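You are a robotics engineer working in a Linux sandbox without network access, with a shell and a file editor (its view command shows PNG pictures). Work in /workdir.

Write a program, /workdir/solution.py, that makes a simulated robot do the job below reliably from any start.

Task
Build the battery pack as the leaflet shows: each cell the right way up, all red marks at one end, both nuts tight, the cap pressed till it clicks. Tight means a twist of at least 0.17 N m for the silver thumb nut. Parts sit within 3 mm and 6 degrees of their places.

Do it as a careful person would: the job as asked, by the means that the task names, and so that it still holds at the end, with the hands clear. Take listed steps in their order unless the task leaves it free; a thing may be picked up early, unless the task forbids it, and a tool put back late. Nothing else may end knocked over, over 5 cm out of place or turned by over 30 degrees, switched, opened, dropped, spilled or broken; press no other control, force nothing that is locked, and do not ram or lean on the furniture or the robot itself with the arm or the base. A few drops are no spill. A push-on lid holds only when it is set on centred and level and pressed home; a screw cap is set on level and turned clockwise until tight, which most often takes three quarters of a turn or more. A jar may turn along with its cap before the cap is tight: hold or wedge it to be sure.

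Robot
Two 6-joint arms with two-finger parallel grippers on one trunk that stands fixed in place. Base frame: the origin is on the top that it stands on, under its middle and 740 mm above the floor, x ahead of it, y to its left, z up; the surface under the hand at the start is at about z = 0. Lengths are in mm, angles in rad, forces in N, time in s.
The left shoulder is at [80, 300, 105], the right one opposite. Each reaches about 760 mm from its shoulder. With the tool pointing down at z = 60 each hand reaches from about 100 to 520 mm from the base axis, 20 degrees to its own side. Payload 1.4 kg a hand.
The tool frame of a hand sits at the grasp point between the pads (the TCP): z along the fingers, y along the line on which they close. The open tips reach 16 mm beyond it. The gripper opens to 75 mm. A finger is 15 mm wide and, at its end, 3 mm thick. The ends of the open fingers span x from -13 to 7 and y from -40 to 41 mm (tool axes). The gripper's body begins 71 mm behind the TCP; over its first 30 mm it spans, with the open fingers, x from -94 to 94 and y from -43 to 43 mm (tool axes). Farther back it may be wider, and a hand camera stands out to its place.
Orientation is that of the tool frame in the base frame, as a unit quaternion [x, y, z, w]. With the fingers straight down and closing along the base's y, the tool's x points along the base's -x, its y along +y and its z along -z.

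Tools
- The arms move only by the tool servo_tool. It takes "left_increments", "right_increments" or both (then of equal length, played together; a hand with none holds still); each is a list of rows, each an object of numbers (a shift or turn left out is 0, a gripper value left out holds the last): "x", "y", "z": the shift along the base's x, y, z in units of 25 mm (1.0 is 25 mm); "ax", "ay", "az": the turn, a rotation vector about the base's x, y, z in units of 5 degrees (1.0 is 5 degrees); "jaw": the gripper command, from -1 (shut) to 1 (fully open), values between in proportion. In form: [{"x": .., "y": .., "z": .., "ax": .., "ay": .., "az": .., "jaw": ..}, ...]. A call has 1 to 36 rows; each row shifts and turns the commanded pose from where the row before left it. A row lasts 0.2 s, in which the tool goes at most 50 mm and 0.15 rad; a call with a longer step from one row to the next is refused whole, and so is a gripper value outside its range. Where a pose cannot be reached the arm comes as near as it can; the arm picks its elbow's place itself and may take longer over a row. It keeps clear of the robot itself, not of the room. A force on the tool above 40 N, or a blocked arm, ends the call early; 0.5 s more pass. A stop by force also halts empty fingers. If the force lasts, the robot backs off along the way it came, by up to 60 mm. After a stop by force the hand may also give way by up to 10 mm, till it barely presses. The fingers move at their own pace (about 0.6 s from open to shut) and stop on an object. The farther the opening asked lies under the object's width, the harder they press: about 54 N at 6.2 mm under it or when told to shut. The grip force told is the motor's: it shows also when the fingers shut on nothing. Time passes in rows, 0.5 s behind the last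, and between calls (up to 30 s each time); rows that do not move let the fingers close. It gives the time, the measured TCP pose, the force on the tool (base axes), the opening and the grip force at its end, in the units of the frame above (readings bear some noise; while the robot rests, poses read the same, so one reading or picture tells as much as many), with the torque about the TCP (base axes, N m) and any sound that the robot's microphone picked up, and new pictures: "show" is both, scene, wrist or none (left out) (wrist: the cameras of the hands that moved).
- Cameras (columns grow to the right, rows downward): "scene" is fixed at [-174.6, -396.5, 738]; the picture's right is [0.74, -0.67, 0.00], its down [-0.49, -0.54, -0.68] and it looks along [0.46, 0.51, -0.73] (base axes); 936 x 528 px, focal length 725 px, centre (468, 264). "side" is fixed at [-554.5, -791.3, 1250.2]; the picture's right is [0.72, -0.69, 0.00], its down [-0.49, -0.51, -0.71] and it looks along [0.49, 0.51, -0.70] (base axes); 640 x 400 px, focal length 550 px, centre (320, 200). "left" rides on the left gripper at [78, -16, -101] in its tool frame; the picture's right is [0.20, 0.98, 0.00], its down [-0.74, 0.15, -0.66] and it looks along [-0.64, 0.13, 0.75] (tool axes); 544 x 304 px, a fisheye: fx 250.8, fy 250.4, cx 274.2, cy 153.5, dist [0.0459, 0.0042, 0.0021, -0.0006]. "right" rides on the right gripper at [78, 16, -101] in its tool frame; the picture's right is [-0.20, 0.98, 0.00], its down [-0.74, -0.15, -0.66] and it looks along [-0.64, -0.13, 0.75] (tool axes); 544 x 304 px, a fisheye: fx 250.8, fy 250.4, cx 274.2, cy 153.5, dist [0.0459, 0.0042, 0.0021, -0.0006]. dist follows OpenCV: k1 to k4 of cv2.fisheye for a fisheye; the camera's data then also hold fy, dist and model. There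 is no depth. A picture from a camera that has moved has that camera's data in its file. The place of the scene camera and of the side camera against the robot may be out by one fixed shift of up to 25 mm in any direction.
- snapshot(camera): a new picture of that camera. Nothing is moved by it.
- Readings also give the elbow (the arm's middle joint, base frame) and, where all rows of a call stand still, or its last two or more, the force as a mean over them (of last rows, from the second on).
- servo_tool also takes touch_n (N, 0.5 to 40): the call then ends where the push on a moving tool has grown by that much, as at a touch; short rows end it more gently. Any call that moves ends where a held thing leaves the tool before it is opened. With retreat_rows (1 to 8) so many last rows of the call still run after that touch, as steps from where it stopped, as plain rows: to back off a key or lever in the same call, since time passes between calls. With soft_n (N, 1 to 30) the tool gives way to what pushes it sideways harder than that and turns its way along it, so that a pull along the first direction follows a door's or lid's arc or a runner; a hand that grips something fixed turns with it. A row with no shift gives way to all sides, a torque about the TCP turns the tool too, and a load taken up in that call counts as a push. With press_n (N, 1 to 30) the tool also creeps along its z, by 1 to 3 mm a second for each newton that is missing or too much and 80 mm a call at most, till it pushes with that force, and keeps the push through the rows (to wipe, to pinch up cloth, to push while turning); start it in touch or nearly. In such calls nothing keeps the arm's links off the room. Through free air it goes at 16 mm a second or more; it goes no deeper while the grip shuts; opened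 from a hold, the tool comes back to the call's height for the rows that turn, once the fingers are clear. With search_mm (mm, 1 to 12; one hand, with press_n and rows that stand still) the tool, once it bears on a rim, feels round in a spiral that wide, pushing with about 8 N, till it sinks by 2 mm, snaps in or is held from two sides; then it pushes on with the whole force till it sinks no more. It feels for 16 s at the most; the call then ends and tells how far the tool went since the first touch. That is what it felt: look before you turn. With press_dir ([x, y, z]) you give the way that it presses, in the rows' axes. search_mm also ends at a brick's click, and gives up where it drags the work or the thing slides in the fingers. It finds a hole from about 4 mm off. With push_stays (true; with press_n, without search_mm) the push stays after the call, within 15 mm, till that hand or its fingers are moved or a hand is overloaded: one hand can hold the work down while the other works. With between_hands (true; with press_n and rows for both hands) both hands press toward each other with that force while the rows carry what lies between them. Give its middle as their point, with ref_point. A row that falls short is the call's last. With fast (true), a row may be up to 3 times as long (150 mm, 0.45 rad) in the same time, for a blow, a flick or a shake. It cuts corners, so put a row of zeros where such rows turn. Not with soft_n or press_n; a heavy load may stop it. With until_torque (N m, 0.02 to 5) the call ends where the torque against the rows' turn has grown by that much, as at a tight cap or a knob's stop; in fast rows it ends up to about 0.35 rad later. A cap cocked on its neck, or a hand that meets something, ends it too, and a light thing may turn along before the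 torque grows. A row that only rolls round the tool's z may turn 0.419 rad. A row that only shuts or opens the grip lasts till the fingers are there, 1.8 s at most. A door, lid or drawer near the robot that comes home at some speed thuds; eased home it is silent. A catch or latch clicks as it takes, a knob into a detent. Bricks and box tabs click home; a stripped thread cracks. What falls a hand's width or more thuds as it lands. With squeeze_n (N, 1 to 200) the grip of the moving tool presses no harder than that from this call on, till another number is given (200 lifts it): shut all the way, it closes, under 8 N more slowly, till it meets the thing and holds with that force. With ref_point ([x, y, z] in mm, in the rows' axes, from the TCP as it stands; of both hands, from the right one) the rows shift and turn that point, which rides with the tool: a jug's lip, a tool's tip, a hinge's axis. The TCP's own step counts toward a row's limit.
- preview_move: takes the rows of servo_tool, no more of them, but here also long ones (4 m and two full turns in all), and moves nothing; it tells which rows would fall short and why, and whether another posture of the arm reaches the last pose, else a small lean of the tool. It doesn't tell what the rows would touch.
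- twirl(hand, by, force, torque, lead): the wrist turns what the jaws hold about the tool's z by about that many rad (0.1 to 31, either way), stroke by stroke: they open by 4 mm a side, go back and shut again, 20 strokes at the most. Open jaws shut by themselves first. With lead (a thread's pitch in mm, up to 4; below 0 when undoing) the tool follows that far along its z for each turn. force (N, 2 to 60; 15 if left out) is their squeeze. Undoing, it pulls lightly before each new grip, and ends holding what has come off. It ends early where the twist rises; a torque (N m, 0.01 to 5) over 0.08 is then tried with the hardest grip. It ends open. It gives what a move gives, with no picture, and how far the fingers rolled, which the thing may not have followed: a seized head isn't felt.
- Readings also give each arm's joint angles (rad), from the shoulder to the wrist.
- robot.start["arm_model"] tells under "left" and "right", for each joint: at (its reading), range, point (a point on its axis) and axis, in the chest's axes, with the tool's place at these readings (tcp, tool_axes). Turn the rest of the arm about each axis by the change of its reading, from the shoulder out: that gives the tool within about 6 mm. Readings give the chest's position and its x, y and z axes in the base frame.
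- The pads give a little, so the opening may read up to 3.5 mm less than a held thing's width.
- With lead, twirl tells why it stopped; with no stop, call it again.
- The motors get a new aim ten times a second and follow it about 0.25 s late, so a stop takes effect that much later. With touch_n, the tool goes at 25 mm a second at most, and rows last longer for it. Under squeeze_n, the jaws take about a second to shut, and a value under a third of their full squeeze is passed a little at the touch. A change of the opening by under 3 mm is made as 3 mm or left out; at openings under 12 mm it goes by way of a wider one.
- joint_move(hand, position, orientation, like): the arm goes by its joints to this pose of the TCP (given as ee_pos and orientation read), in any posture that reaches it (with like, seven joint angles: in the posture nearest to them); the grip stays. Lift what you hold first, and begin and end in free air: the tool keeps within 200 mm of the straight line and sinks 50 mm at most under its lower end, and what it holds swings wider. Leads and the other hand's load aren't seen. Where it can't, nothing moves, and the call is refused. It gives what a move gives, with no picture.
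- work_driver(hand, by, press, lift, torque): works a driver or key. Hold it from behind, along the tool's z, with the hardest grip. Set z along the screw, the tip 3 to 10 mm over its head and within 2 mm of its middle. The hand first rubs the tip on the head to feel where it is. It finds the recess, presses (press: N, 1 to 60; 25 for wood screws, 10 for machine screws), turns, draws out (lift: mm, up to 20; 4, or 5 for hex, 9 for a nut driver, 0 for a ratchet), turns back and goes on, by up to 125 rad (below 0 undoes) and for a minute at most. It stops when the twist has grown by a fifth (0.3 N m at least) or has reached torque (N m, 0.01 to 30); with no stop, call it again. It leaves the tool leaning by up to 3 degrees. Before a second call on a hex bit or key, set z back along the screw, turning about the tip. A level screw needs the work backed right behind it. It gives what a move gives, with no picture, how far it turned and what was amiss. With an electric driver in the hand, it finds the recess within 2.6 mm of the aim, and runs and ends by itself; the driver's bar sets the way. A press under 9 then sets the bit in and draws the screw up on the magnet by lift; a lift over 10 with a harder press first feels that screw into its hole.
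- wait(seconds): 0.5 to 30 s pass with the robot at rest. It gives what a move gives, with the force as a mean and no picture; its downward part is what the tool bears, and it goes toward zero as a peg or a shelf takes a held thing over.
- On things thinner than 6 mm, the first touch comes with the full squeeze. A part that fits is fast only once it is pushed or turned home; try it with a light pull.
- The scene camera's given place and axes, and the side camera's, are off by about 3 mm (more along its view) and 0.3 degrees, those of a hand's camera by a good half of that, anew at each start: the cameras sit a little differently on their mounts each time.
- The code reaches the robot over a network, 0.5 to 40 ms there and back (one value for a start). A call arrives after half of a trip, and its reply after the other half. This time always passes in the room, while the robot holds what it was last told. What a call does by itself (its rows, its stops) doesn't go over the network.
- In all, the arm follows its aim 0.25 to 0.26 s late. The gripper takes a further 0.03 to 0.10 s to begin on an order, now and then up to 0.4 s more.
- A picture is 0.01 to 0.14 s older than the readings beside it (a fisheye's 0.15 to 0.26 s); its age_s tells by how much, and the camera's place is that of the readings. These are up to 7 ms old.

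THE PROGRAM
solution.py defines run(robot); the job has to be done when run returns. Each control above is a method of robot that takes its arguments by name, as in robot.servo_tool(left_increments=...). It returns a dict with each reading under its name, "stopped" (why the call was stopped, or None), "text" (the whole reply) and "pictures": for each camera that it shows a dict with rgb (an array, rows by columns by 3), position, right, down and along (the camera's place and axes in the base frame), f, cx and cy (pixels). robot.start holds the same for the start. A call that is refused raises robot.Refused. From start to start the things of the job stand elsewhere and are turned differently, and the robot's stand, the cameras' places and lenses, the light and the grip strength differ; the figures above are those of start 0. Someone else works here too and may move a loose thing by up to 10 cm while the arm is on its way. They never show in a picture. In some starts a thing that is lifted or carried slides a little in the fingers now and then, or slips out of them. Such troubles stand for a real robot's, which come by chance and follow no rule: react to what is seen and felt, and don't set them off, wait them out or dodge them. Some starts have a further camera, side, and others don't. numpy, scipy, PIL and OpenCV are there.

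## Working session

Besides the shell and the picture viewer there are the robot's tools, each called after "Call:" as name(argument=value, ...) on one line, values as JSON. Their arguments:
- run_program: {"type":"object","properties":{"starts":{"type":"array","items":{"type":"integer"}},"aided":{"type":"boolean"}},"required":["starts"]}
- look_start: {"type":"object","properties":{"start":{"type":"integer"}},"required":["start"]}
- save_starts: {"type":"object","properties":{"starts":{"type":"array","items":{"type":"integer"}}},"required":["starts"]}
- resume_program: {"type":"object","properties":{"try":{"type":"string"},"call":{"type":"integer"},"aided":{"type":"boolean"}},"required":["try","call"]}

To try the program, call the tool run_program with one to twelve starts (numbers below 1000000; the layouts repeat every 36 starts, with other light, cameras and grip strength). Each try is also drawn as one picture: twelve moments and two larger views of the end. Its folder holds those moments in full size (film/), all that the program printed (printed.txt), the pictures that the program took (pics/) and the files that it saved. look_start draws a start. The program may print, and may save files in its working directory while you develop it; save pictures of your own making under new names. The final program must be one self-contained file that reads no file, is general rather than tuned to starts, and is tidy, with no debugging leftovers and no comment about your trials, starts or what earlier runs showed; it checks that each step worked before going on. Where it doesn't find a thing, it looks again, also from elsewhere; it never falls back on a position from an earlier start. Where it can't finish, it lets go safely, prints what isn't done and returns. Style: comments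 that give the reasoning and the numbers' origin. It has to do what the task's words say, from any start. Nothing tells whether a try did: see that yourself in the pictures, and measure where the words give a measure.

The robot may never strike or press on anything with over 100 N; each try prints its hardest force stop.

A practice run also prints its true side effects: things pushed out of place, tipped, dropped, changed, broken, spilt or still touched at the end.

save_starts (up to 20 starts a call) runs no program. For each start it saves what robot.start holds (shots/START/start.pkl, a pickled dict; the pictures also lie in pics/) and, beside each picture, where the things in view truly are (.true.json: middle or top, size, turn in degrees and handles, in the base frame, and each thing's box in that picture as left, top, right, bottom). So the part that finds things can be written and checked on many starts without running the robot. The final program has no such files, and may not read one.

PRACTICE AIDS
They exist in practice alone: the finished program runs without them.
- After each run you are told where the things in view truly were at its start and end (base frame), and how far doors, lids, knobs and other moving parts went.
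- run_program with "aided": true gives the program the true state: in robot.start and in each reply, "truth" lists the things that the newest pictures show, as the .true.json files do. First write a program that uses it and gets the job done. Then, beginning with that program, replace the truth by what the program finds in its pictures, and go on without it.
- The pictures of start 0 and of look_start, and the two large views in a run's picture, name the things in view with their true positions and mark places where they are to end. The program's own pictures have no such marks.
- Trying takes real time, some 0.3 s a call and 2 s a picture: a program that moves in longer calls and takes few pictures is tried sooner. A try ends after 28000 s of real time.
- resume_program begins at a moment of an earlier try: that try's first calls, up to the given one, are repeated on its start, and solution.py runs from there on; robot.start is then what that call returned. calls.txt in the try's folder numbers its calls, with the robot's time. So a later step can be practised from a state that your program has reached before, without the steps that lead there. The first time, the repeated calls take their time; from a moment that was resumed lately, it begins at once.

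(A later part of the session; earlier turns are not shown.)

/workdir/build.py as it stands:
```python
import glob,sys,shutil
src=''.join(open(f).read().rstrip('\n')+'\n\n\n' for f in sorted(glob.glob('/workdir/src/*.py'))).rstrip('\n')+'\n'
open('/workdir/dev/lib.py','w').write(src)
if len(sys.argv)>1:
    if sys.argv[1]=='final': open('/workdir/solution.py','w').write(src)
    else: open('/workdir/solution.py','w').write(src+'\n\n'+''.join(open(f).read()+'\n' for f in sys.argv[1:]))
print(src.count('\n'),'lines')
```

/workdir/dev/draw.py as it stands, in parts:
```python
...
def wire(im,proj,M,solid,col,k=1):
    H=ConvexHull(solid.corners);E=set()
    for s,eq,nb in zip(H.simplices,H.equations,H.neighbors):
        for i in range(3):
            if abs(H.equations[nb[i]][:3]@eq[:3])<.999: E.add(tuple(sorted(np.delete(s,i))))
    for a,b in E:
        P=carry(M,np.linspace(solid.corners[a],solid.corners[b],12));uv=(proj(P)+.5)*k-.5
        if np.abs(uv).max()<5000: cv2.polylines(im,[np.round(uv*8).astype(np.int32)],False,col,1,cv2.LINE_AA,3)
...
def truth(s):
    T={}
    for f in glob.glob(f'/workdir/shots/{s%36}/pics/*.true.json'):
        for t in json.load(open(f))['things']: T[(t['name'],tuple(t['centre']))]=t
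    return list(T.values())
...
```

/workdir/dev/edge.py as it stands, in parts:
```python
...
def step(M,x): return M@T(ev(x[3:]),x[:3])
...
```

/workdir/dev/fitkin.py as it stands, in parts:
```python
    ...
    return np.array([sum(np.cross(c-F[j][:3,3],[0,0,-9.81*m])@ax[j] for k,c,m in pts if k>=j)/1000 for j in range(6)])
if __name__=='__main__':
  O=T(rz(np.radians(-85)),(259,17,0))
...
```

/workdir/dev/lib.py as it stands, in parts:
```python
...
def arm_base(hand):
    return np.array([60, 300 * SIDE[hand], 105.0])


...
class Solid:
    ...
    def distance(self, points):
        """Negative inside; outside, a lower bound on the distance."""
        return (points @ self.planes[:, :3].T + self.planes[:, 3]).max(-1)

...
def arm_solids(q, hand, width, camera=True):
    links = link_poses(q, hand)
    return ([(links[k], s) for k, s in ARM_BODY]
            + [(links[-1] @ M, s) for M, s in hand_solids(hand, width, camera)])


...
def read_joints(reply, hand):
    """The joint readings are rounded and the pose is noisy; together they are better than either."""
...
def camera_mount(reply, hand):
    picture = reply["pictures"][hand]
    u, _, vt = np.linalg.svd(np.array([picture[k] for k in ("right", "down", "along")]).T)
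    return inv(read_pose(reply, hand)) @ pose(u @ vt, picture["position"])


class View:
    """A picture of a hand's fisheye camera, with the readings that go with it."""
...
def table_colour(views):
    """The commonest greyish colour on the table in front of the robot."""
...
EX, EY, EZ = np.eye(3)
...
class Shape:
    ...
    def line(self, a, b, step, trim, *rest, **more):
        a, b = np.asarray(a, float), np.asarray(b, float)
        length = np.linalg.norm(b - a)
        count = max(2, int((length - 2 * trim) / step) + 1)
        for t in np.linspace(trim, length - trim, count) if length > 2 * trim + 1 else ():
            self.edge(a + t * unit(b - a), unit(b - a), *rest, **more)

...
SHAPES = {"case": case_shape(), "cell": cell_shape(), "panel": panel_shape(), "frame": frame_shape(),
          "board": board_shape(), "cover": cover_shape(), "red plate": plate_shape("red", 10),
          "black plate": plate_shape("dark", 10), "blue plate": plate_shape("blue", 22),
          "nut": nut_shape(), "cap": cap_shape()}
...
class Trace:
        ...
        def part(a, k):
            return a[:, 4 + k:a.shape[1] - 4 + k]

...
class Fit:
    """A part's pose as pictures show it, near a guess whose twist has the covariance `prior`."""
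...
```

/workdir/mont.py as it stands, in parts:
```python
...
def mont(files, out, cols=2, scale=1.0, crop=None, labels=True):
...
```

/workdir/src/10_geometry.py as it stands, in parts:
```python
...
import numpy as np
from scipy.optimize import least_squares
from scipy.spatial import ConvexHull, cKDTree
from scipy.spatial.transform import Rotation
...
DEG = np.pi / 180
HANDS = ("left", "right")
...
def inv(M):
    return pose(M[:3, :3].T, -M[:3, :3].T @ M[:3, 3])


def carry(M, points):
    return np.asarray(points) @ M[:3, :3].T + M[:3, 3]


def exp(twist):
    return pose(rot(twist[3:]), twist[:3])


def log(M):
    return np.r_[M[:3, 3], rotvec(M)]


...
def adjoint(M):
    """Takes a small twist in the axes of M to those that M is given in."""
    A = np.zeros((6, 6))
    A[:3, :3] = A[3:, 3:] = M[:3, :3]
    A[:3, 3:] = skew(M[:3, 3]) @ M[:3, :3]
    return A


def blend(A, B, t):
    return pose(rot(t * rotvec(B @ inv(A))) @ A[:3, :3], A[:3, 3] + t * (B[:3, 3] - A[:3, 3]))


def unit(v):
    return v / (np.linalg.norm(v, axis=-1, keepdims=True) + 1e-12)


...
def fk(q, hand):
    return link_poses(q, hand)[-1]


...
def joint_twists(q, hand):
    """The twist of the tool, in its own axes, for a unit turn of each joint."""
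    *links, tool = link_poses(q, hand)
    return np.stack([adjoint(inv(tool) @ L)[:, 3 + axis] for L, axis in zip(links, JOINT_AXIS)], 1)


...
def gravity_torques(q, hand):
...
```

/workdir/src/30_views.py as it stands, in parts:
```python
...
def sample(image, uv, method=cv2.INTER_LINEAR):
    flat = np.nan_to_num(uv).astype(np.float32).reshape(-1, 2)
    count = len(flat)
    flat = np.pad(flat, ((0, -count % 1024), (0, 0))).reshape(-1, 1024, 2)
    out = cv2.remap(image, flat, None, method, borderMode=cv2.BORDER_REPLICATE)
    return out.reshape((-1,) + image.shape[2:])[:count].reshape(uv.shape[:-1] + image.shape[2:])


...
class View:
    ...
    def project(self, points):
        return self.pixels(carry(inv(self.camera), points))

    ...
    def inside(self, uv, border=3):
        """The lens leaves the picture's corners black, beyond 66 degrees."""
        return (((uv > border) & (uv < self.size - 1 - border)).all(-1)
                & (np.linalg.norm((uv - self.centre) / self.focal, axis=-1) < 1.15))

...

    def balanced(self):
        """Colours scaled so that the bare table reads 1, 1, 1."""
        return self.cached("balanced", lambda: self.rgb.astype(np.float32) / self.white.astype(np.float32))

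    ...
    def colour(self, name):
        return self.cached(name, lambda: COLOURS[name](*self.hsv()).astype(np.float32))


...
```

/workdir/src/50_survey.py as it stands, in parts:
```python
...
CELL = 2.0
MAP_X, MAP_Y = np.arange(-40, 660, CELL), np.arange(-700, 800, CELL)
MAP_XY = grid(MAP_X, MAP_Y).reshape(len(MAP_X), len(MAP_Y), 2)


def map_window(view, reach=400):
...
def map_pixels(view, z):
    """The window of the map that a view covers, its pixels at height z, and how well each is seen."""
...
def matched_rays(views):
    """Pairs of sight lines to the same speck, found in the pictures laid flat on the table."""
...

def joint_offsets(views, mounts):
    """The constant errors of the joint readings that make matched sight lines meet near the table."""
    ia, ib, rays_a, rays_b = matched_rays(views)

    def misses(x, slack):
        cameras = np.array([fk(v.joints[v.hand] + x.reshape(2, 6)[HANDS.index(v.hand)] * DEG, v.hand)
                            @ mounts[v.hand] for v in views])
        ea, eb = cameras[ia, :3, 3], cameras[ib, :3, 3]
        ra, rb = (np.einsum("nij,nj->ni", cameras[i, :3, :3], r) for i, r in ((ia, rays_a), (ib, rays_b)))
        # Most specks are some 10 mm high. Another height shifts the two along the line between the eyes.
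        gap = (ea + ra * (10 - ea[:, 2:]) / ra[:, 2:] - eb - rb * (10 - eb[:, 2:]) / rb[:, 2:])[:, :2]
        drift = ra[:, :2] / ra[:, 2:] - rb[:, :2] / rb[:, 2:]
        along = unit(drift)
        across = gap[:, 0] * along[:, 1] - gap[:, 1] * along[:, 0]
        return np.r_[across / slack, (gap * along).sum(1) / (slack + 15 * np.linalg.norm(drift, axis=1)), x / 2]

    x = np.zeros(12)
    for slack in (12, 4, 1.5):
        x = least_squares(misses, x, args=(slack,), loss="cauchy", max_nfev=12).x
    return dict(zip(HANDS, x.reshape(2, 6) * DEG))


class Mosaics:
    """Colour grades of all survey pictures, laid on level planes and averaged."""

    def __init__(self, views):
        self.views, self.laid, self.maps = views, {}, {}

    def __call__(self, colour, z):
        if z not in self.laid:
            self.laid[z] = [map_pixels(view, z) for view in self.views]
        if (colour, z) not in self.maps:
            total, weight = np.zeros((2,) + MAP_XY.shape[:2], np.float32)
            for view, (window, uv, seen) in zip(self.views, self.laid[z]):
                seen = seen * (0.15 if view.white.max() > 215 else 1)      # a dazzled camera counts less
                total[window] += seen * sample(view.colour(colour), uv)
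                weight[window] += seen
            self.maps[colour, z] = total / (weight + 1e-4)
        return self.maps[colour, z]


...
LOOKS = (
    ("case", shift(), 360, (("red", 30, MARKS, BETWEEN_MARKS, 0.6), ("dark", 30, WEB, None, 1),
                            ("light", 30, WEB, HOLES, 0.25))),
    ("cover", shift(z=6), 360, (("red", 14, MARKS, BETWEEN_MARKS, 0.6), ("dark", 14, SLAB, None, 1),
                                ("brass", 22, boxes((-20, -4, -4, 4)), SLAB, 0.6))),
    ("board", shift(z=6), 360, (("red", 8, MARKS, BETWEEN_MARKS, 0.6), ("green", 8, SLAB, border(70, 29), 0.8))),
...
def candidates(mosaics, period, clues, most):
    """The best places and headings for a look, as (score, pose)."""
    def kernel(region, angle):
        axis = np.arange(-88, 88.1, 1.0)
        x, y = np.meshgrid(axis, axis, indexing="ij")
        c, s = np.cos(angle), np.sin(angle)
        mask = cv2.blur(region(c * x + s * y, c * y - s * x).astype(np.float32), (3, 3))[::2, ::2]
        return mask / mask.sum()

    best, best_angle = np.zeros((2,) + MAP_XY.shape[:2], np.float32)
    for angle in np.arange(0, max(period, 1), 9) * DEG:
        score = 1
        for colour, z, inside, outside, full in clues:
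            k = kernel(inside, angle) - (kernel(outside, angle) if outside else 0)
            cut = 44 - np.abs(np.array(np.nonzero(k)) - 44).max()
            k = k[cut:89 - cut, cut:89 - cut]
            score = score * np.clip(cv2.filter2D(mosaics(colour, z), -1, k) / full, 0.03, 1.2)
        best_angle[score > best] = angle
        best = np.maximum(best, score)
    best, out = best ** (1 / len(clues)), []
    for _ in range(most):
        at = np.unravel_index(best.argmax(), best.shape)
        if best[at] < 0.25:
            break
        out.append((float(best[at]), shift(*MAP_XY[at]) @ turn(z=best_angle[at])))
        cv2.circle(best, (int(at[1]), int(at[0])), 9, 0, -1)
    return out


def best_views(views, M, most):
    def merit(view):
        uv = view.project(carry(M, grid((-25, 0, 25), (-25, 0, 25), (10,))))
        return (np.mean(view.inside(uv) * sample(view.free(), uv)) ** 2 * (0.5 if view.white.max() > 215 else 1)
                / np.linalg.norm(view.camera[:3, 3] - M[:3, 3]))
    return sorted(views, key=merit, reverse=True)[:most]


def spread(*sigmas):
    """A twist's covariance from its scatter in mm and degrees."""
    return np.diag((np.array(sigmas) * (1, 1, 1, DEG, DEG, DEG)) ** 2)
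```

View /workdir/v/a.png

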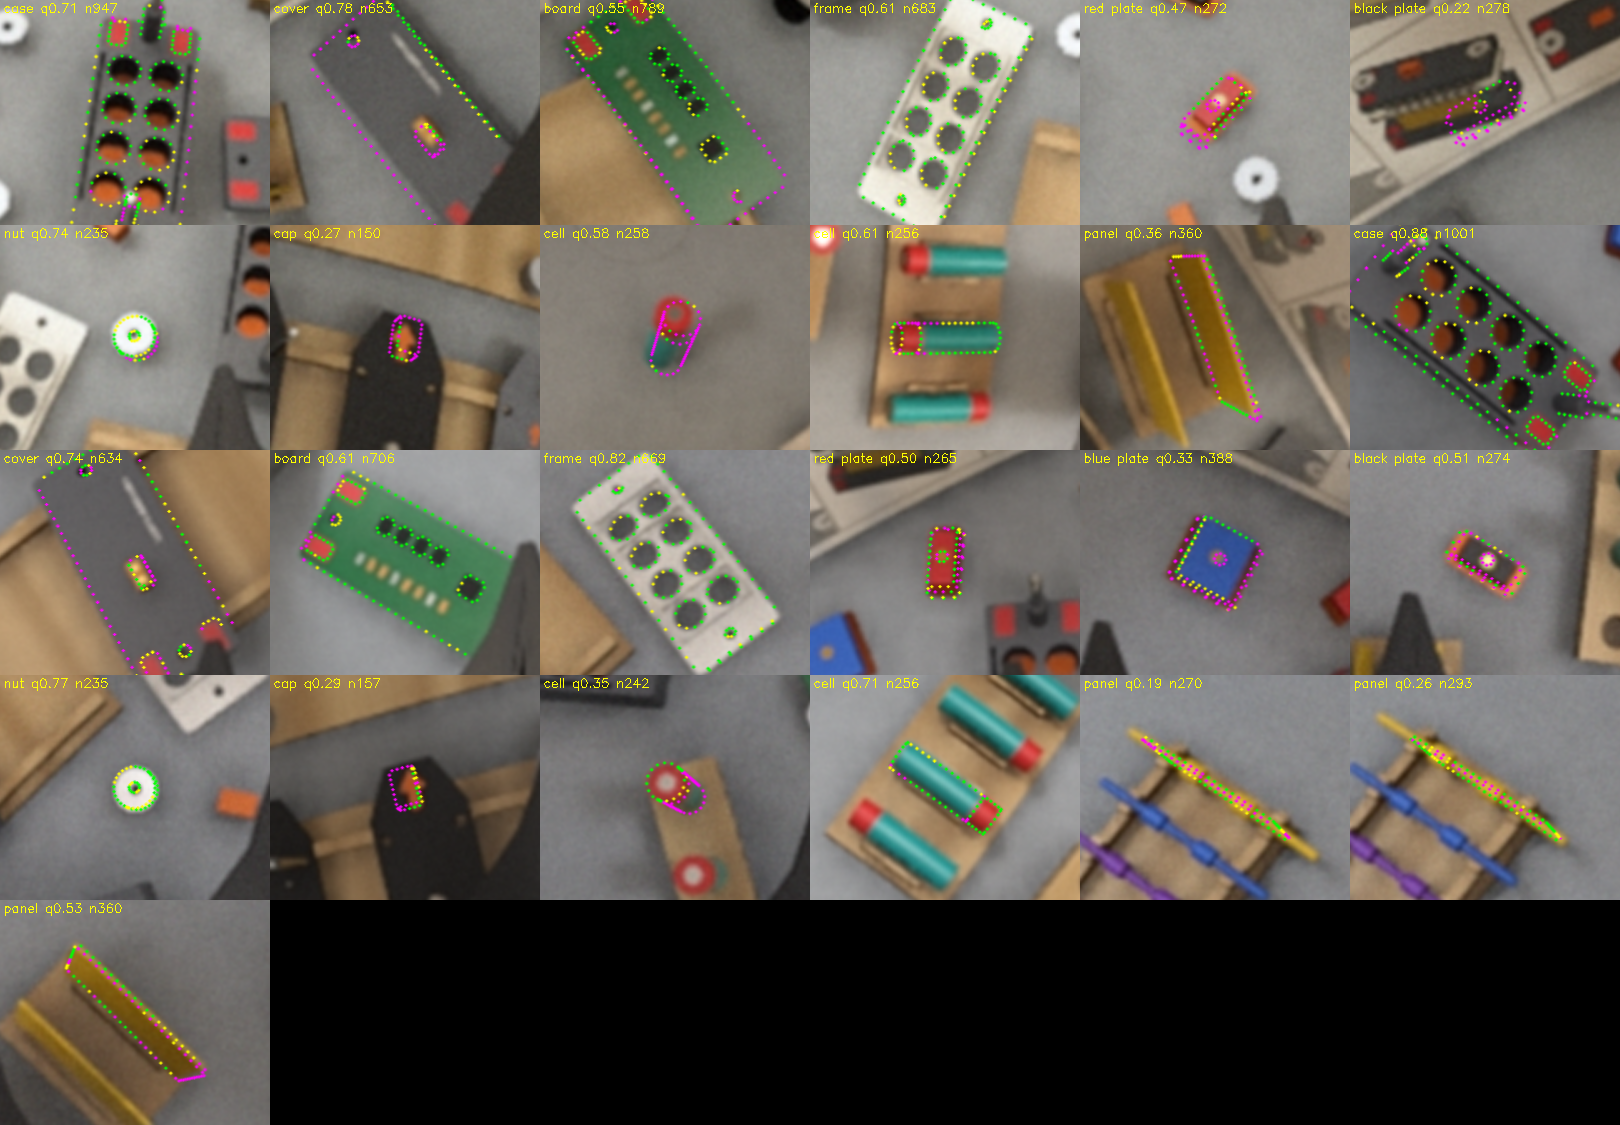

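```bash
cd /workdir; python3 - <<'E'
s=open('/workdir/src/50_survey.py').read()
a=s.index('def joint_offsets');b=s.index('class Mosaics')
s=s[:a]+'''def calibrate(views, belief):
    """Finds the arms' errors, and each view's own, that make matched sight lines meet."""
    ia, ib, rays_a, rays_b = matched_rays(views)

    def misses(a, b, slack):
        ea, eb = a[ia, :3, 3], b[ib, :3, 3]
        ra, rb = np.einsum("nij,nj->ni", a[ia, :3, :3], rays_a), np.einsum("nij,nj->ni", b[ib, :3, :3], rays_b)
        # Most specks are some 8 mm high. Another height only shifts the two along one line.
        gap = (ea + ra * (8 - ea[:, 2:]) / ra[:, 2:] - eb - rb * (8 - eb[:, 2:]) / rb[:, 2:])[:, :2]
        drift = ra[:, :2] / ra[:, 2:] - rb[:, :2] / rb[:, 2:]
        along = unit(drift)
        return np.r_[(gap[:, 0] * along[:, 1] - gap[:, 1] * along[:, 0]) / slack,
                     (gap * along).sum(1) / (slack + 10 * np.linalg.norm(drift, axis=1))]

    n, start = len(belief.arms), belief.arms.copy()
    prior = np.diag(np.r_[np.zeros(n), np.tile(1 / WOBBLE ** 2, len(views))])
    prior[:n, :n] = np.linalg.inv(belief.cov[:n, :n])
    x = np.zeros(len(prior))
    for slack in (16, 12, 9, 6, 4, 3, 2, 1.5, 1.5, 1.5, 1.5, 1.5):
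        chain = np.zeros((len(views), 6, len(x)))
        for i, view in enumerate(views):
            own, wobble = slice(n + 6 * i, n + 6 * i + 6), belief.block(view.hand, "wobble")
            belief.arms = start + x[:n]
            belief.arms[wobble] = x[own]
            belief.joints = dict(view.joints)
            belief.aim(view)
            chain[i, :, :n] = belief.camera_jacobian(view.hand)[:, :n]
            chain[i, :, own], chain[i, :, wobble] = chain[i, :, wobble], 0
        cameras = np.array([view.camera for view in views])
        miss, J = misses(cameras, cameras, slack), 0
        for k in range(6):
            moved = cameras @ exp(1e-5 * np.eye(6)[k])
            J = (J + (misses(moved, cameras, slack) - miss)[:, None] / 1e-5 * chain[np.tile(ia, 2), k]
                 + (misses(cameras, moved, slack) - miss)[:, None] / 1e-5 * chain[np.tile(ib, 2), k])
        weight = 1 / (1 + miss ** 2) ** 2
        information = (J.T * weight) @ J + prior
        x -= np.linalg.solve(information, (J.T * weight) @ miss + prior @ x)
    # One speck is in many pairs, so the result is less sure than their number says.
    belief.cov[:n, :n] = np.linalg.inv(0.1 * information + 0.9 * prior)[:n, :n]
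    belief.arms = start + x[:n]
    return len(ia), np.mean(np.abs(miss[:len(ia)]) < 1), np.median(np.abs(miss[:len(ia)])) * slack


'''+s[b:]
a=s.index('def spread(')
sp=s[a:];s=s[:a]
open('/workdir/src/50_survey.py','w').write(s)
g=open('/workdir/src/10_geometry.py').read()
g=g.replace('def blend(',sp.rstrip()+'\n\n\ndef blend(').replace('from scipy.optimize import least_squares\n','')
open('/workdir/src/10_geometry.py','w').write(g)
E
cat > src/45_belief.py <<'E'
# ------------------------------------------------------------------ belief
# The joints are read at the motors. A link truly stands off its reading by a constant, by a sag
# under its load and by a wobble that changes as the arm moves. One Kalman filter holds these, the
# cameras' mounts and all parts, so that every picture betters all that it bears on.

WOBBLE = np.array([0.12, 0.12, 0.12, 0.15, 0.15, 0.15]) * DEG
ARM_BLOCKS = {"offset": np.full(6, 2 * DEG), "sag": np.array([0.01, 0.15, 0.2, 0.5, 0.5, 0.5]) * DEG,
              "wobble": WOBBLE, "mount": np.sqrt(np.diag(spread(1.5, 1.5, 1.5, 0.2, 0.2, 0.2)))}
FIT_FLOOR = spread(0.12, 0.12, 0.2, 0.15, 0.15, 0.1)      # what a fit is out by however good it is


class Thing:
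    """A part. Its pose is given in its parent: the room (None), a hand, or the case."""

    def __init__(self, kind, M, slot):
        self.kind, self.shape, self.pose, self.slot = kind, SHAPES[kind], M, slot
        self.parent = self.place = None


class Belief:
    def __init__(self, start):
        self.mounts = {hand: camera_mount(start, hand) for hand in HANDS}
        self.joints = {hand: read_joints(start, hand) for hand in HANDS}
        sigmas = np.tile(np.concatenate(list(ARM_BLOCKS.values())), 2)
        self.arms, self.cov = np.zeros(len(sigmas)), np.diag(sigmas ** 2)
        self.things, self.white = [], {}

    @staticmethod
    def block(hand, name):
        first = 6 * (len(ARM_BLOCKS) * HANDS.index(hand) + list(ARM_BLOCKS).index(name))
        return slice(first, first + 6)

    def error(self, hand, q):
        offset, sag, wobble = (self.arms[self.block(hand, name)] for name in ("offset", "sag", "wobble"))
        return offset + sag * gravity_torques(q, hand) + wobble

    def true_joints(self, hand, q=None):
        q = self.joints[hand] if q is None else q
        return q + self.error(hand, q)

    def mount(self, hand):
        return self.mounts[hand] @ exp(self.arms[self.block(hand, "mount")])

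    def where(self, what):
        """The true pose of the room, a hand's tool or a thing."""
        if what is None:
            return np.eye(4)
        return fk(self.true_joints(what), what) if what in HANDS else self.where(what.parent) @ what.pose

    def jacobian(self, what):
        """Its twist, in its own axes, for each unknown."""
        J = np.zeros((6, len(self.cov)))
        if what in HANDS:
            twists = joint_twists(self.true_joints(what), what)
            J[:, self.block(what, "offset")] = J[:, self.block(what, "wobble")] = twists
            J[:, self.block(what, "sag")] = twists * gravity_torques(self.joints[what], what)
        elif what is not None:
            J = adjoint(inv(what.pose)) @ self.jacobian(what.parent)
            J[:, what.slot] = np.eye(6)
        return J

    def camera_jacobian(self, hand):
        J = adjoint(inv(self.mount(hand))) @ self.jacobian(hand)
        J[:, self.block(hand, "mount")] = np.eye(6)
        return J

    def aim(self, view):
        """Tells a view where its camera and the robot stood."""
        joints = {hand: self.true_joints(hand, view.joints[hand]) for hand in HANDS}
        view.camera = fk(joints[view.hand], view.hand) @ self.mount(view.hand)
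        view.robot = [body for hand in HANDS
                      for body in arm_solids(joints[hand], hand, view.widths[hand], hand != view.hand)]
        view.white = self.white.get(view.hand)

    def follow(self, joints):
        """The arms have moved: each joint's wobble is forgotten over some degrees of its travel."""
        for hand in HANDS:
            travel = np.abs(joints[hand] - self.joints[hand])
            keep, rows = np.exp(-(travel + 0.3 * travel.max()) / (12 * DEG)), self.block(hand, "wobble")
            self.arms[rows] *= keep
            self.cov[rows] *= keep[:, None]
            self.cov[:, rows] *= keep
            self.cov[rows, rows] += np.diag((1 - keep ** 2) * WOBBLE ** 2)
        self.joints = dict(joints)

    def add(self, kind, M, cov):
        n = len(self.cov)
        self.cov = np.pad(self.cov, (0, 6))
        self.things.append(Thing(kind, M, slice(n, n + 6)))
        self.reset(self.things[-1], None, M, cov)
        return self.things[-1]

    def reset(self, thing, parent, M, cov):
        thing.parent, thing.pose = parent, M
        self.cov[thing.slot] = self.cov[:, thing.slot] = 0
        self.cov[thing.slot, thing.slot] = cov

    def shake(self, thing, cov):
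        self.cov[thing.slot, thing.slot] += cov

    def hand_to(self, thing, parent, cov):
        """Gives a thing another parent where it stands."""
        M = inv(self.where(parent)) @ self.where(thing)
        F = np.eye(len(self.cov))
        F[thing.slot] = self.jacobian(thing) - adjoint(inv(M)) @ self.jacobian(parent)
        self.cov = F @ self.cov @ F.T
        thing.parent, thing.pose = parent, M
        self.shake(thing, cov)

    def correct(self, step):
        self.arms = self.arms + step[:len(self.arms)]
        for thing in self.things:
            thing.pose = thing.pose @ exp(step[thing.slot])

    def learn(self, J, miss, sigmas):
        """Takes in that J times the unknowns' change is `miss`, give or take the sigmas."""
        gain = self.cov @ J.T @ np.linalg.inv(J @ self.cov @ J.T + np.diag(np.square(sigmas)))
        self.cov = self.cov - gain @ J @ self.cov
        self.cov = (self.cov + self.cov.T) / 2
        self.correct(gain @ miss)

    def rest(self, thing, z, sigma_z, sigma_tilt):
        """Takes in that a thing stands upright with its origin at this height."""
        M = self.where(thing)
        J = np.kron(np.eye(2), M[:3, :3]) @ self.jacobian(thing)
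        self.learn(J[2:5], np.r_[z - M[2, 3], np.cross(M[:3, 2] * np.sign(M[2, 2]), EZ)[:2]],
                   (sigma_z, sigma_tilt * DEG, sigma_tilt * DEG))

    def bodies(self, but=()):
        return [(self.where(t), solid) for t in self.things if t not in but for solid in t.shape.solids]

    def observe(self, view, thing, need=0.45):
        """Fits a thing in a view taken as the arms now stand, and takes the fit in if it is good."""
        self.aim(view)
        M = self.where(thing)
        J = self.jacobian(thing) - adjoint(inv(M) @ view.camera) @ self.camera_jacobian(view.hand)
        prior = J @ self.cov @ J.T + FIT_FLOOR
        fit = Fit([view], thing.shape, M, prior, self.bodies(but=[thing]))
        fit.good = fit.quality >= need and fit.count >= 14
        if fit.good:
            gain = self.cov @ J.T @ np.linalg.inv(prior)
            self.cov = self.cov - gain @ (prior - np.linalg.inv(np.linalg.inv(prior) + fit.information)) @ gain.T
            self.cov = (self.cov + self.cov.T) / 2
            self.correct(gain @ log(inv(M) @ fit.pose))
        return fit
E
cat > dev/t3.py <<'E'
import sys;sys.path[:0]=['/workdir/dev','/workdir']
from draw import *;from mont import mont
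ims=[]
def err(M,kind,TT):
    c=carry(M,SHAPES[kind].corners);c=(c.min(0)+c.max(0))/2
    d=min(TT,key=lambda t:np.linalg.norm(c[:2]-t['centre'][:2])+50*(kind not in t['name'] and kind[:3] not in t['name'][:3]));e=c-d['centre'];return e
for s in map(int,sys.argv[1:]):
    lg=pickle.load(open(f'/workdir/runs/007_start{s}/log.pkl','rb'));t=time.time()
    b=Belief(lg[0][1]);views=[View(r,h) for _,r in lg[2:] for h in HANDS]
    for v in views: b.aim(v)
    print(s,calibrate(views,b),time.time()-t)
    for v in views: v.maps={}
    for h in HANDS: b.white[h]=table_colour([v for v in views if v.hand==h])
    for v in views: v.white=b.white[v.hand]
    mo=Mosaics(views);TT=truth(s);o=''
    for kind,M0,period,clues in LOOKS[:4]:
        sc,M=candidates(mo,period,clues,1)[0]
        f=Fit(best_views(views,M,4),SHAPES[kind],M@M0,spread(3,3,5,5,5,5),blur=1.3);o+=f' {kind} {f.quality:.2f}'+(f'{err(f.pose,kind,TT).round()}' if kind!='cover' else '')
        if f.quality>.4: b.add(kind,f.pose,spread(10,10,10,5,5,5))
    print('  ',o);b.rest(b.things[0],0,.1,.05);Q=[]
    for v in views:
        b.follow(v.joints)
        for th in b.things:
            f=b.observe(v,th)
            if f.count>40: Q.append(f.quality)
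    print('   ekf',[err(th.pose,th.kind,TT).round() for th in b.things if th.kind!='cover'],len(Q),np.percentile(Q,[10,50,90]),[(b.arms[b.block(h,'sag')][1:4]/DEG) for h in HANDS],time.time()-t)
E
python3 build.py;python3 dev/t3.py 7 0 3 8 1 2
```

```text
1071 lines
7 (1677, np.float64(0.8312462731067383), np.float64(0.429423866949037)) 1.763084888458252
    case 0.90[-5. -0. -3.] cover 0.80 board 0.59[-8. -2. -7.] frame 1.00[-6.  1.  2.]
   ekf [array([-4., -0.,  1.]), array([-6., -2., -3.]), array([-5.,  1.,  6.])] 38 [0.54 0.81 0.93] [array([0.05, 0.01, 0.24]), array([0.03, 0.03, 0.38])] 8.71462893486023
0 (1474, np.float64(0.7991858887381276), np.float64(0.4990702338484343)) 1.6417710781097412
    case 0.90[-9.  3. -6.] cover 0.87 board 0.61[-10.   1.  -2.] frame 0.95[-9.  0.  1.]
   ekf [array([-8.,  3.,  1.]), array([-9.,  1.,  3.]), array([-7.,  1.,  5.])] 35 [0.58 0.83 0.93] [array([ 0.04, -0.04,  0.22]), array([0.04, 0.  , 0.56])] 7.694223642349243
3 (1191, np.float64(0.7128463476070529), np.float64(0.6080276379347334)) 1.5196881294250488
    case 0.91[-2.  2. -0.] cover 0.83 board 0.71[-5. 11. -7.] frame 0.91[ 1.  6. -3.]
   ekf [array([-2.,  1.,  1.]), array([-3., 10., -6.]), array([ 1.,  5., -2.])] 36 [0.69 0.83 0.91] [array([0.11, 0.07, 0.18]), array([ 0.05, -0.01,  0.12])] 7.61226749420166
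8 (1730, np.float64(0.8323699421965318), np.float64(0.4362412685600855)) 1.5918385982513428
    case 0.91[-2. -4. -8.] cover 0.84 board 0.65[-2. -2. -6.] frame 0.95[-5.  2. -1.]
   ekf [array([-0., -3.,  1.]), array([-0., -1.,  1.]), array([-4.,  2.,  4.])] 33 [0.64 0.79 0.92] [array([ 0.04, -0.02,  0.03]), array([0.01, 0.06, 0.1 ])] 7.832277774810791
1 (1128, np.float64(0.725177304964539), np.float64(0.6745508124283879)) 1.5262703895568848
    case 0.83[-11.   5.  -5.] cover 0.80 board 0.71[ -9.   4. -10.] frame 0.83[-10.   3.  -6.]
   ekf [array([-11.,   3.,   1.]), array([-10.,   4.,  -1.]), array([-10.,   3.,   0.])] 34 [0.68 0.81 0.91] [array([0.04, 0.02, 0.1 ]), array([0.06, 0.08, 0.11])] 7.720840215682983
2 (1549, np.float64(0.7863137508069722), np.float64(0.5403130356847284)) 1.567765474319458
    case 0.91[ 7.  1. -4.] cover 0.87 board 0.62[ 7. -2. -8.] frame 0.91[ 7. -2. -9.]
   ekf [array([ 9., -1.,  1.]), array([ 6., -3., -5.]), array([ 6., -3., -4.])] 34 [0.58 0.84 0.91] [array([ 0.09, -0.06, -0.1 ]), array([-0.02, -0.03,  0.65])] 7.713571786880493
```

```bash
cd /workdir
python3 - <<'E'
import pickle,numpy as np,sys
sys.path.insert(0,'/workdir');from mont import mont
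ims=[];o=''
for s in range(36):
    d=pickle.load(open(f'shots/{s}/start.pkl','rb'));o+=f"{s}:{np.round(d['pictures']['scene']['position']).astype(int).tolist()} "
    if 'side' in d['pictures']: ims.append(d['pictures']['side']['rgb'][...,::-1].copy())
    if abs(d['left_ee_pos'][0]-398)>10 or abs(d['right_ee_pos'][0]-398)>10: print(s,d['left_ee_pos'],d['right_ee_pos'])
print(o,len(ims));mont(ims[:12],'v/a.png',4,.6)
E
```

```text
8 [187.7, 627.4, 112.5] [397.9, -297.6, 119.8]
0:[-175, -396, 738] 1:[-230, -529, 1092] 2:[-191, -674, 1146] 3:[-173, -443, 809] 4:[-148, -586, 653] 5:[-180, -858, 882] 6:[-361, 657, 950] 7:[-216, -400, 829] 8:[4, -413, 915] 9:[79, -15, 1035] 10:[-143, -587, 1145] 11:[-117, -353, 880] 12:[-496, 688, 911] 13:[-178, -357, 788] 14:[-34, -466, 855] 15:[-145, -588, 723] 16:[-188, -406, 709] 17:[-20, 397, 815] 18:[-37, -588, 1141] 19:[-68, -582, 752] 20:[-181, -349, 852] 21:[-117, -536, 784] 22:[-208, 432, 784] 23:[-249, -556, 1085] 24:[-283, -744, 997] 25:[-36, -334, 893] 26:[-157, -512, 786] 27:[-66, -472, 736] 28:[-172, -368, 747] 29:[-365, -613, 968] 30:[-311, -768, 919] 31:[-449, -578, 882] 32:[-17, 389, 877] 33:[-58, 330, 872] 34:[-216, -547, 1045] 35:[-399, 647, 852]  36
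```

View /workdir/v/a.png

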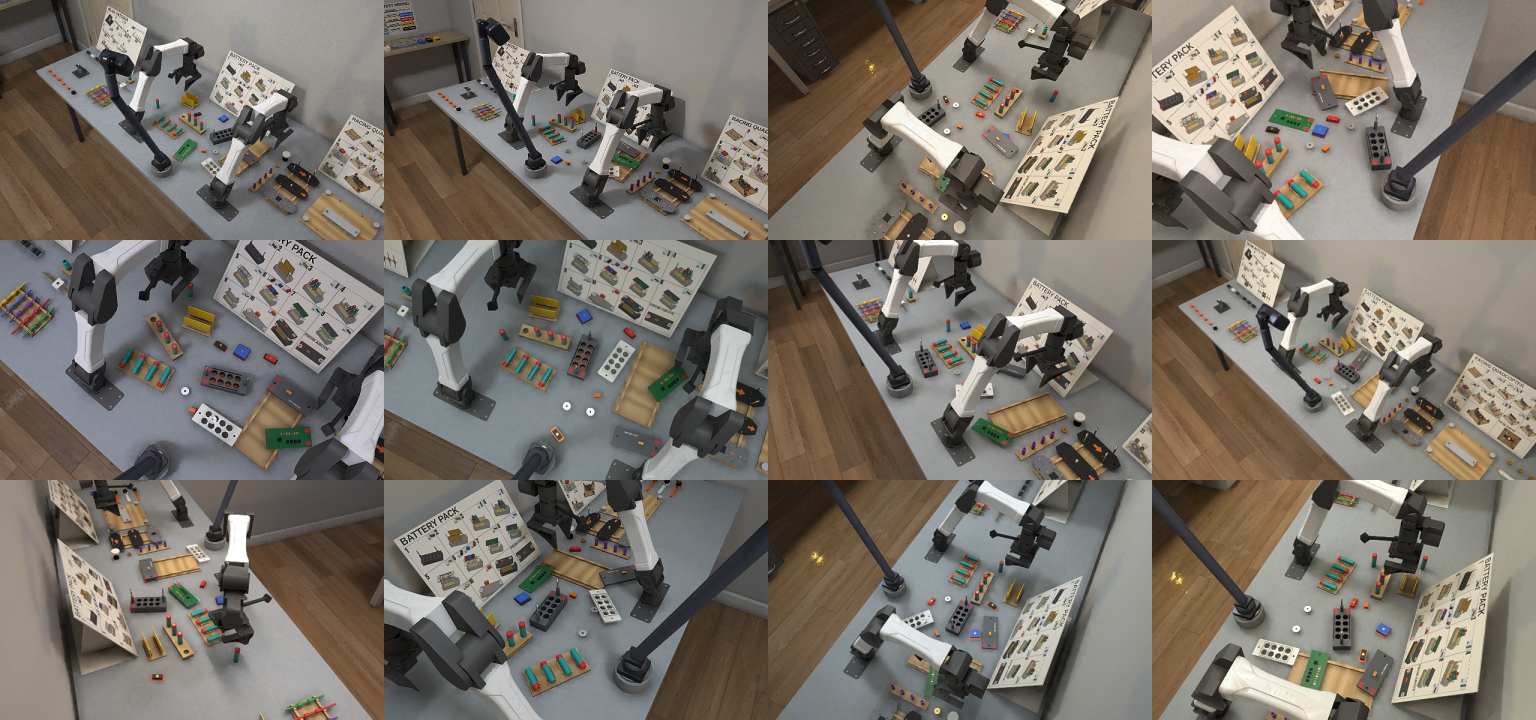

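```bash
cd /workdir; python3 - <<'E'
s=open('/workdir/src/50_survey.py').read()
s=s.replace("    return len(ia), np.mean(np.abs(miss[:len(ia)]) < 1), np.median(np.abs(miss[:len(ia)])) * slack\n","")
s=s.replace("    best, out = best ** (1 / len(clues)), []","    best, out = best ** (1 / len(clues)) * IN_REACH, []")
s=s.replace("MAP_X, MAP_Y = np.arange(-40, 660, CELL), np.arange(-700, 800, CELL)","MAP_X, MAP_Y = np.arange(-40, 680, CELL), np.arange(-720, 800, CELL)")
s=s.replace("len(MAP_Y), 2)\n","len(MAP_Y), 2)\nIN_REACH = np.any([np.linalg.norm(MAP_XY - arm_base(hand)[:2], axis=-1) < 620 for hand in HANDS], 0)\n",1)
s+='''COUNTS = {**dict.fromkeys(SHAPES, 1), "cell": 8, "panel": 2, "nut": 2}


def middle(kind, M):
    return carry(M, SHAPES[kind].solids[0].centre if kind != "cell" else np.zeros(3))


def detect(views, wanted, fixed):
    """Kinds and poses of up to so many loose parts of each kind; `fixed` are bodies known to be there."""
    mosaics, fits, found = Mosaics(views), [], []
    for kind, rest, period, clues in LOOKS:
        for score, M in candidates(mosaics, period, clues, wanted[kind] + 5) if wanted[kind] else ():
            slab = SHAPES[kind].solids[0].radius > 60       # these may lie aslant on other things
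            prior = spread(3, 3, 5, 7, 5, 5) if slab else spread(2, 2, 3, 4, 4, 5)
            fit = Fit(best_views(views, M, 4), SHAPES[kind], M @ rest, prior, fixed, 1.2)
            fits.append((fit.quality * np.sqrt(min(score, 1)), kind, fit.pose))
    bodies = list(fixed)
    for merit, kind, M in sorted(fits, key=lambda f: -f[0]):
        centre = middle(kind, M)
        taken = any(solid.distance(carry(inv(B), centre)) < 1.5 for B, solid in bodies)
        if merit > 0.33 and not taken and sum(k == kind for k, *_ in found) < wanted[kind]:
            found.append((kind, M, merit))
            bodies += [(M, solid) for solid in SHAPES[kind].solids]
    return found, fits


def terrain(views, bodies):
    """A height for each cell of the map that all else than the parts is taken to stay under."""
    table, wood, weight = np.zeros((3,) + MAP_XY.shape[:2], np.float32)
    under = np.zeros(MAP_XY.shape[:2], np.uint8)
    outlines = [carry(M, solid.corners) for M, solid in bodies]
    for corners in outlines:
        cells = (corners[:, :2] - MAP_XY[0, 0])[:, ::-1] / CELL
        cv2.fillConvexPoly(under, cv2.convexHull(np.rint(cells).astype(np.int32)), 1)
    for view in views:
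        parts = np.zeros(view.rgb.shape[:2], np.uint8)
        for corners in outlines:
            uv = view.project((corners[:, None] + corners).reshape(-1, 3) / 2)
            if view.inside(uv, -20).any():
                cv2.fillConvexPoly(parts, cv2.convexHull(np.rint(uv).astype(np.int32)), 1)
        window, uv, seen = map_pixels(view, 4)
        seen = seen * (sample(cv2.dilate(parts, np.ones((7, 7))), uv) == 0) * (0.15 if view.dazzled() else 1)
        table[window] += seen * sample(view.colour("table"), uv)
        wood[window] += seen * sample(view.colour("wood"), uv)
        weight[window] += seen
    under = cv2.dilate(under, np.ones((7, 7))) > 0
    table, wood = table / (weight + 1e-3), wood / (weight + 1e-3)
    unknown = ((table + wood < 0.5) & ~under).astype(np.uint8)
    unknown = cv2.morphologyEx(unknown, cv2.MORPH_OPEN, np.ones((3, 3)))
    # Pale paper passes for table, so what is ringed in by unknown things counts as unknown.
    unknown = cv2.morphologyEx(unknown, cv2.MORPH_CLOSE, np.ones((7, 7)))
    # Things stand no taller than they look wide from several sides; the leaflet slopes at some 65 degrees.
    inward = cv2.distanceTransform(unknown, cv2.DIST_L2, 5) * CELL
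    wooden = cv2.morphologyEx(((wood > 0.4) & ~under).astype(np.uint8), cv2.MORPH_OPEN, np.ones((2, 2)))
    return np.maximum(np.minimum(unknown * (8 + 2.4 * inward), 300), wooden * WOOD_TOP)
'''
s=s.replace("COUNTS = {","WOOD_TOP = 14       # the trays, racks and stands are about this high\nCOUNTS = {")
s=s.replace("(0.15 if view.white.max() > 215 else 1)      # a dazzled camera counts less","(0.15 if view.dazzled() else 1)").replace("(0.5 if view.white.max() > 215 else 1)","(0.5 if view.dazzled() else 1)")
open('/workdir/src/50_survey.py','w').write(s)
s=open('/workdir/src/30_views.py').read()
s=s.replace("    def balanced(self):",'''    def dazzled(self):
        """Whether the camera is so bright that the table and white things look alike."""
        return self.white.max() > 215

    def balanced(self):''')
open('/workdir/src/30_views.py','w').write(s)
E
cat > dev/t3.py <<'E'
import sys;sys.path[:0]=['/workdir/dev','/workdir']
from draw import *;from mont import mont
ims=[]
def load(s):
    lg=pickle.load(open(sorted(glob.glob(f'/workdir/runs/00[79]_start{s}/log.pkl')+glob.glob(f'/workdir/runs/010_start{s}/log.pkl'))[0],'rb'))
    b=Belief(lg[0][1]);views=[View(r,h) for _,r in lg[2:] for h in HANDS]
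    for v in views: b.aim(v)
    calibrate(views,b)
    for v in views: v.maps={}
    for h in HANDS: b.white[h]=table_colour([v for v in views if v.hand==h])
    for v in views: v.white=b.white[v.hand]
    return b,views
if __name__=='__main__':
  for s in map(int,sys.argv[1:]):
    t=time.time();b,views=load(s);found,fits=detect(views,COUNTS,[]);t1=time.time()-t
    H=terrain(views,[(M,x) for k,M,_ in found for x in SHAPES[k].solids]);o=''
    for k in COUNTS:
        q=[f[2] for f in found if f[0]==k];rej=[f[0] for f in fits if f[1]==k and not any(np.linalg.norm(middle(k,f[2])-middle(g[0],g[1]))<40 for g in found)]
        o+=f" {k[:3]} "+(f"{min(q):.2f}" if q else '-')+('' if len(q)==COUNTS[k] else f'[{len(q)}!]')+f"/{max(rej+[0]):.2f}"
    print(s,o.replace('0.','.'),f'{t1:.0f}s {time.time()-t:.0f}s')
    A=np.zeros(MAP_XY.shape[:2]+(3,));W=A[...,0]+1e-6
    for v in views:
        w,uv,seen=map_pixels(v,10);A[w]+=sample(v.balanced(),uv)*seen[...,None]*130;W[w]+=seen
    A=np.clip(A/W[...,None],0,255)[...,::-1].copy()
    for lv,c in((1,(0,200,0)),(30,(0,200,255)),(80,(0,0,255))):
        cv2.drawContours(A,cv2.findContours((H>lv).astype(np.uint8),cv2.RETR_LIST,cv2.CHAIN_APPROX_NONE)[0],-1,c,1)
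    for k,M,_ in found: wire(A,lambda P:((P[:,:2]-MAP_XY[0,0])/CELL)[:,::-1],M,SHAPES[k].solids[0],(255,255,0))
    ims.append(A.astype(np.uint8)[::-1,::-1][20:,60:660].copy())
  mont(ims,'/workdir/v/a.png',3,.9)
E
python3 build.py;python3 dev/t3.py 0 1 2 3 4 5 6 7 8 9 10 11
```

```text
1133 lines
0  cas .89/.11 cel .35/.05 pan .53/.22 fra .92/.23 boa .58/.10 cov .87/.11 red .49/.15 bla .46/.16 blu -[0!]/.22 nut .86[1!]/.39 cap .78/.34 13s 13s
1  cas .81/.00 cel .37/.09 pan .62/.22 fra .83/.21 boa .66/.10 cov .77/.18 red .61/.15 bla .49/.16 blu .37/.00 nut .83/.37 cap .78/.36 12s 13s
2  cas .90/.13 cel .35/.03 pan .58/.23 fra .90/.23 boa .54/.05 cov .84/.12 red .56/.13 bla -[0!]/.19 blu -[0!]/.05 nut .83/.44 cap .90/.43 13s 13s
3  cas .90/.33 cel .37/.05 pan .59/.00 fra .86/.20 boa .64/.07 cov .82/.14 red .52/.10 bla .48/.24 blu .39/.00 nut .84/.42 cap .75/.38 13s 13s
4  cas .88/.11 cel .36/.04 pan .56[1!]/.16 fra .91/.00 boa .55/.07 cov .75/.14 red .53/.15 bla .52/.18 blu .34/.00 nut .58/.41 cap .68/.37 13s 13s
5  cas .89/.09 cel .36/.05 pan .57/.41 fra .97/.09 boa .55/.06 cov .92/.12 red .59/.14 bla .56/.15 blu .35/.00 nut .81/.40 cap .89/.33 13s 13s
6  cas .91/.14 cel .36[7!]/.32 pan .55/.22 fra .90/.42 boa .69/.07 cov .86/.16 red -[0!]/.27 bla .48/.20 blu -[0!]/.33 nut .58/.43 cap .63/.37 13s 13s
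7  cas .90/.00 cel .34/.04 pan .46/.00 fra .99/.07 boa .54/.06 cov .80/.09 red .50/.20 bla -[0!]/.19 blu -[0!]/.00 nut .80/.35 cap .70/.38 13s 14s
8  cas .91/.24 cel .33/.07 pan .49/.00 fra .93/.08 boa .63/.13 cov .83/.10 red .60/.11 bla .45/.20 blu .38/.00 nut .87[1!]/.35 cap .59/.52 13s 14s
9  cas .89/.00 cel .35/.03 pan .56/.21 fra .84/.00 boa .66/.06 cov .85/.12 red .48/.14 bla .46/.16 blu -[0!]/.30 nut .83/.38 cap .81/.32 13s 13s
10  cas .88/.12 cel .36/.04 pan .62/.21 fra .90/.10 boa .52/.00 cov .87/.12 red .59/.14 bla .57/.17 blu .36/.00 nut .49/.37 cap .86/.40 12s 13s
11  cas .90/.09 cel .40/.05 pan .47/.00 fra .96/.04 boa .60/.02 cov .83/.21 red .47/.23 bla .55/.17 blu -[0!]/.33 nut .86/.41 cap .84/.32 12s 13s
```

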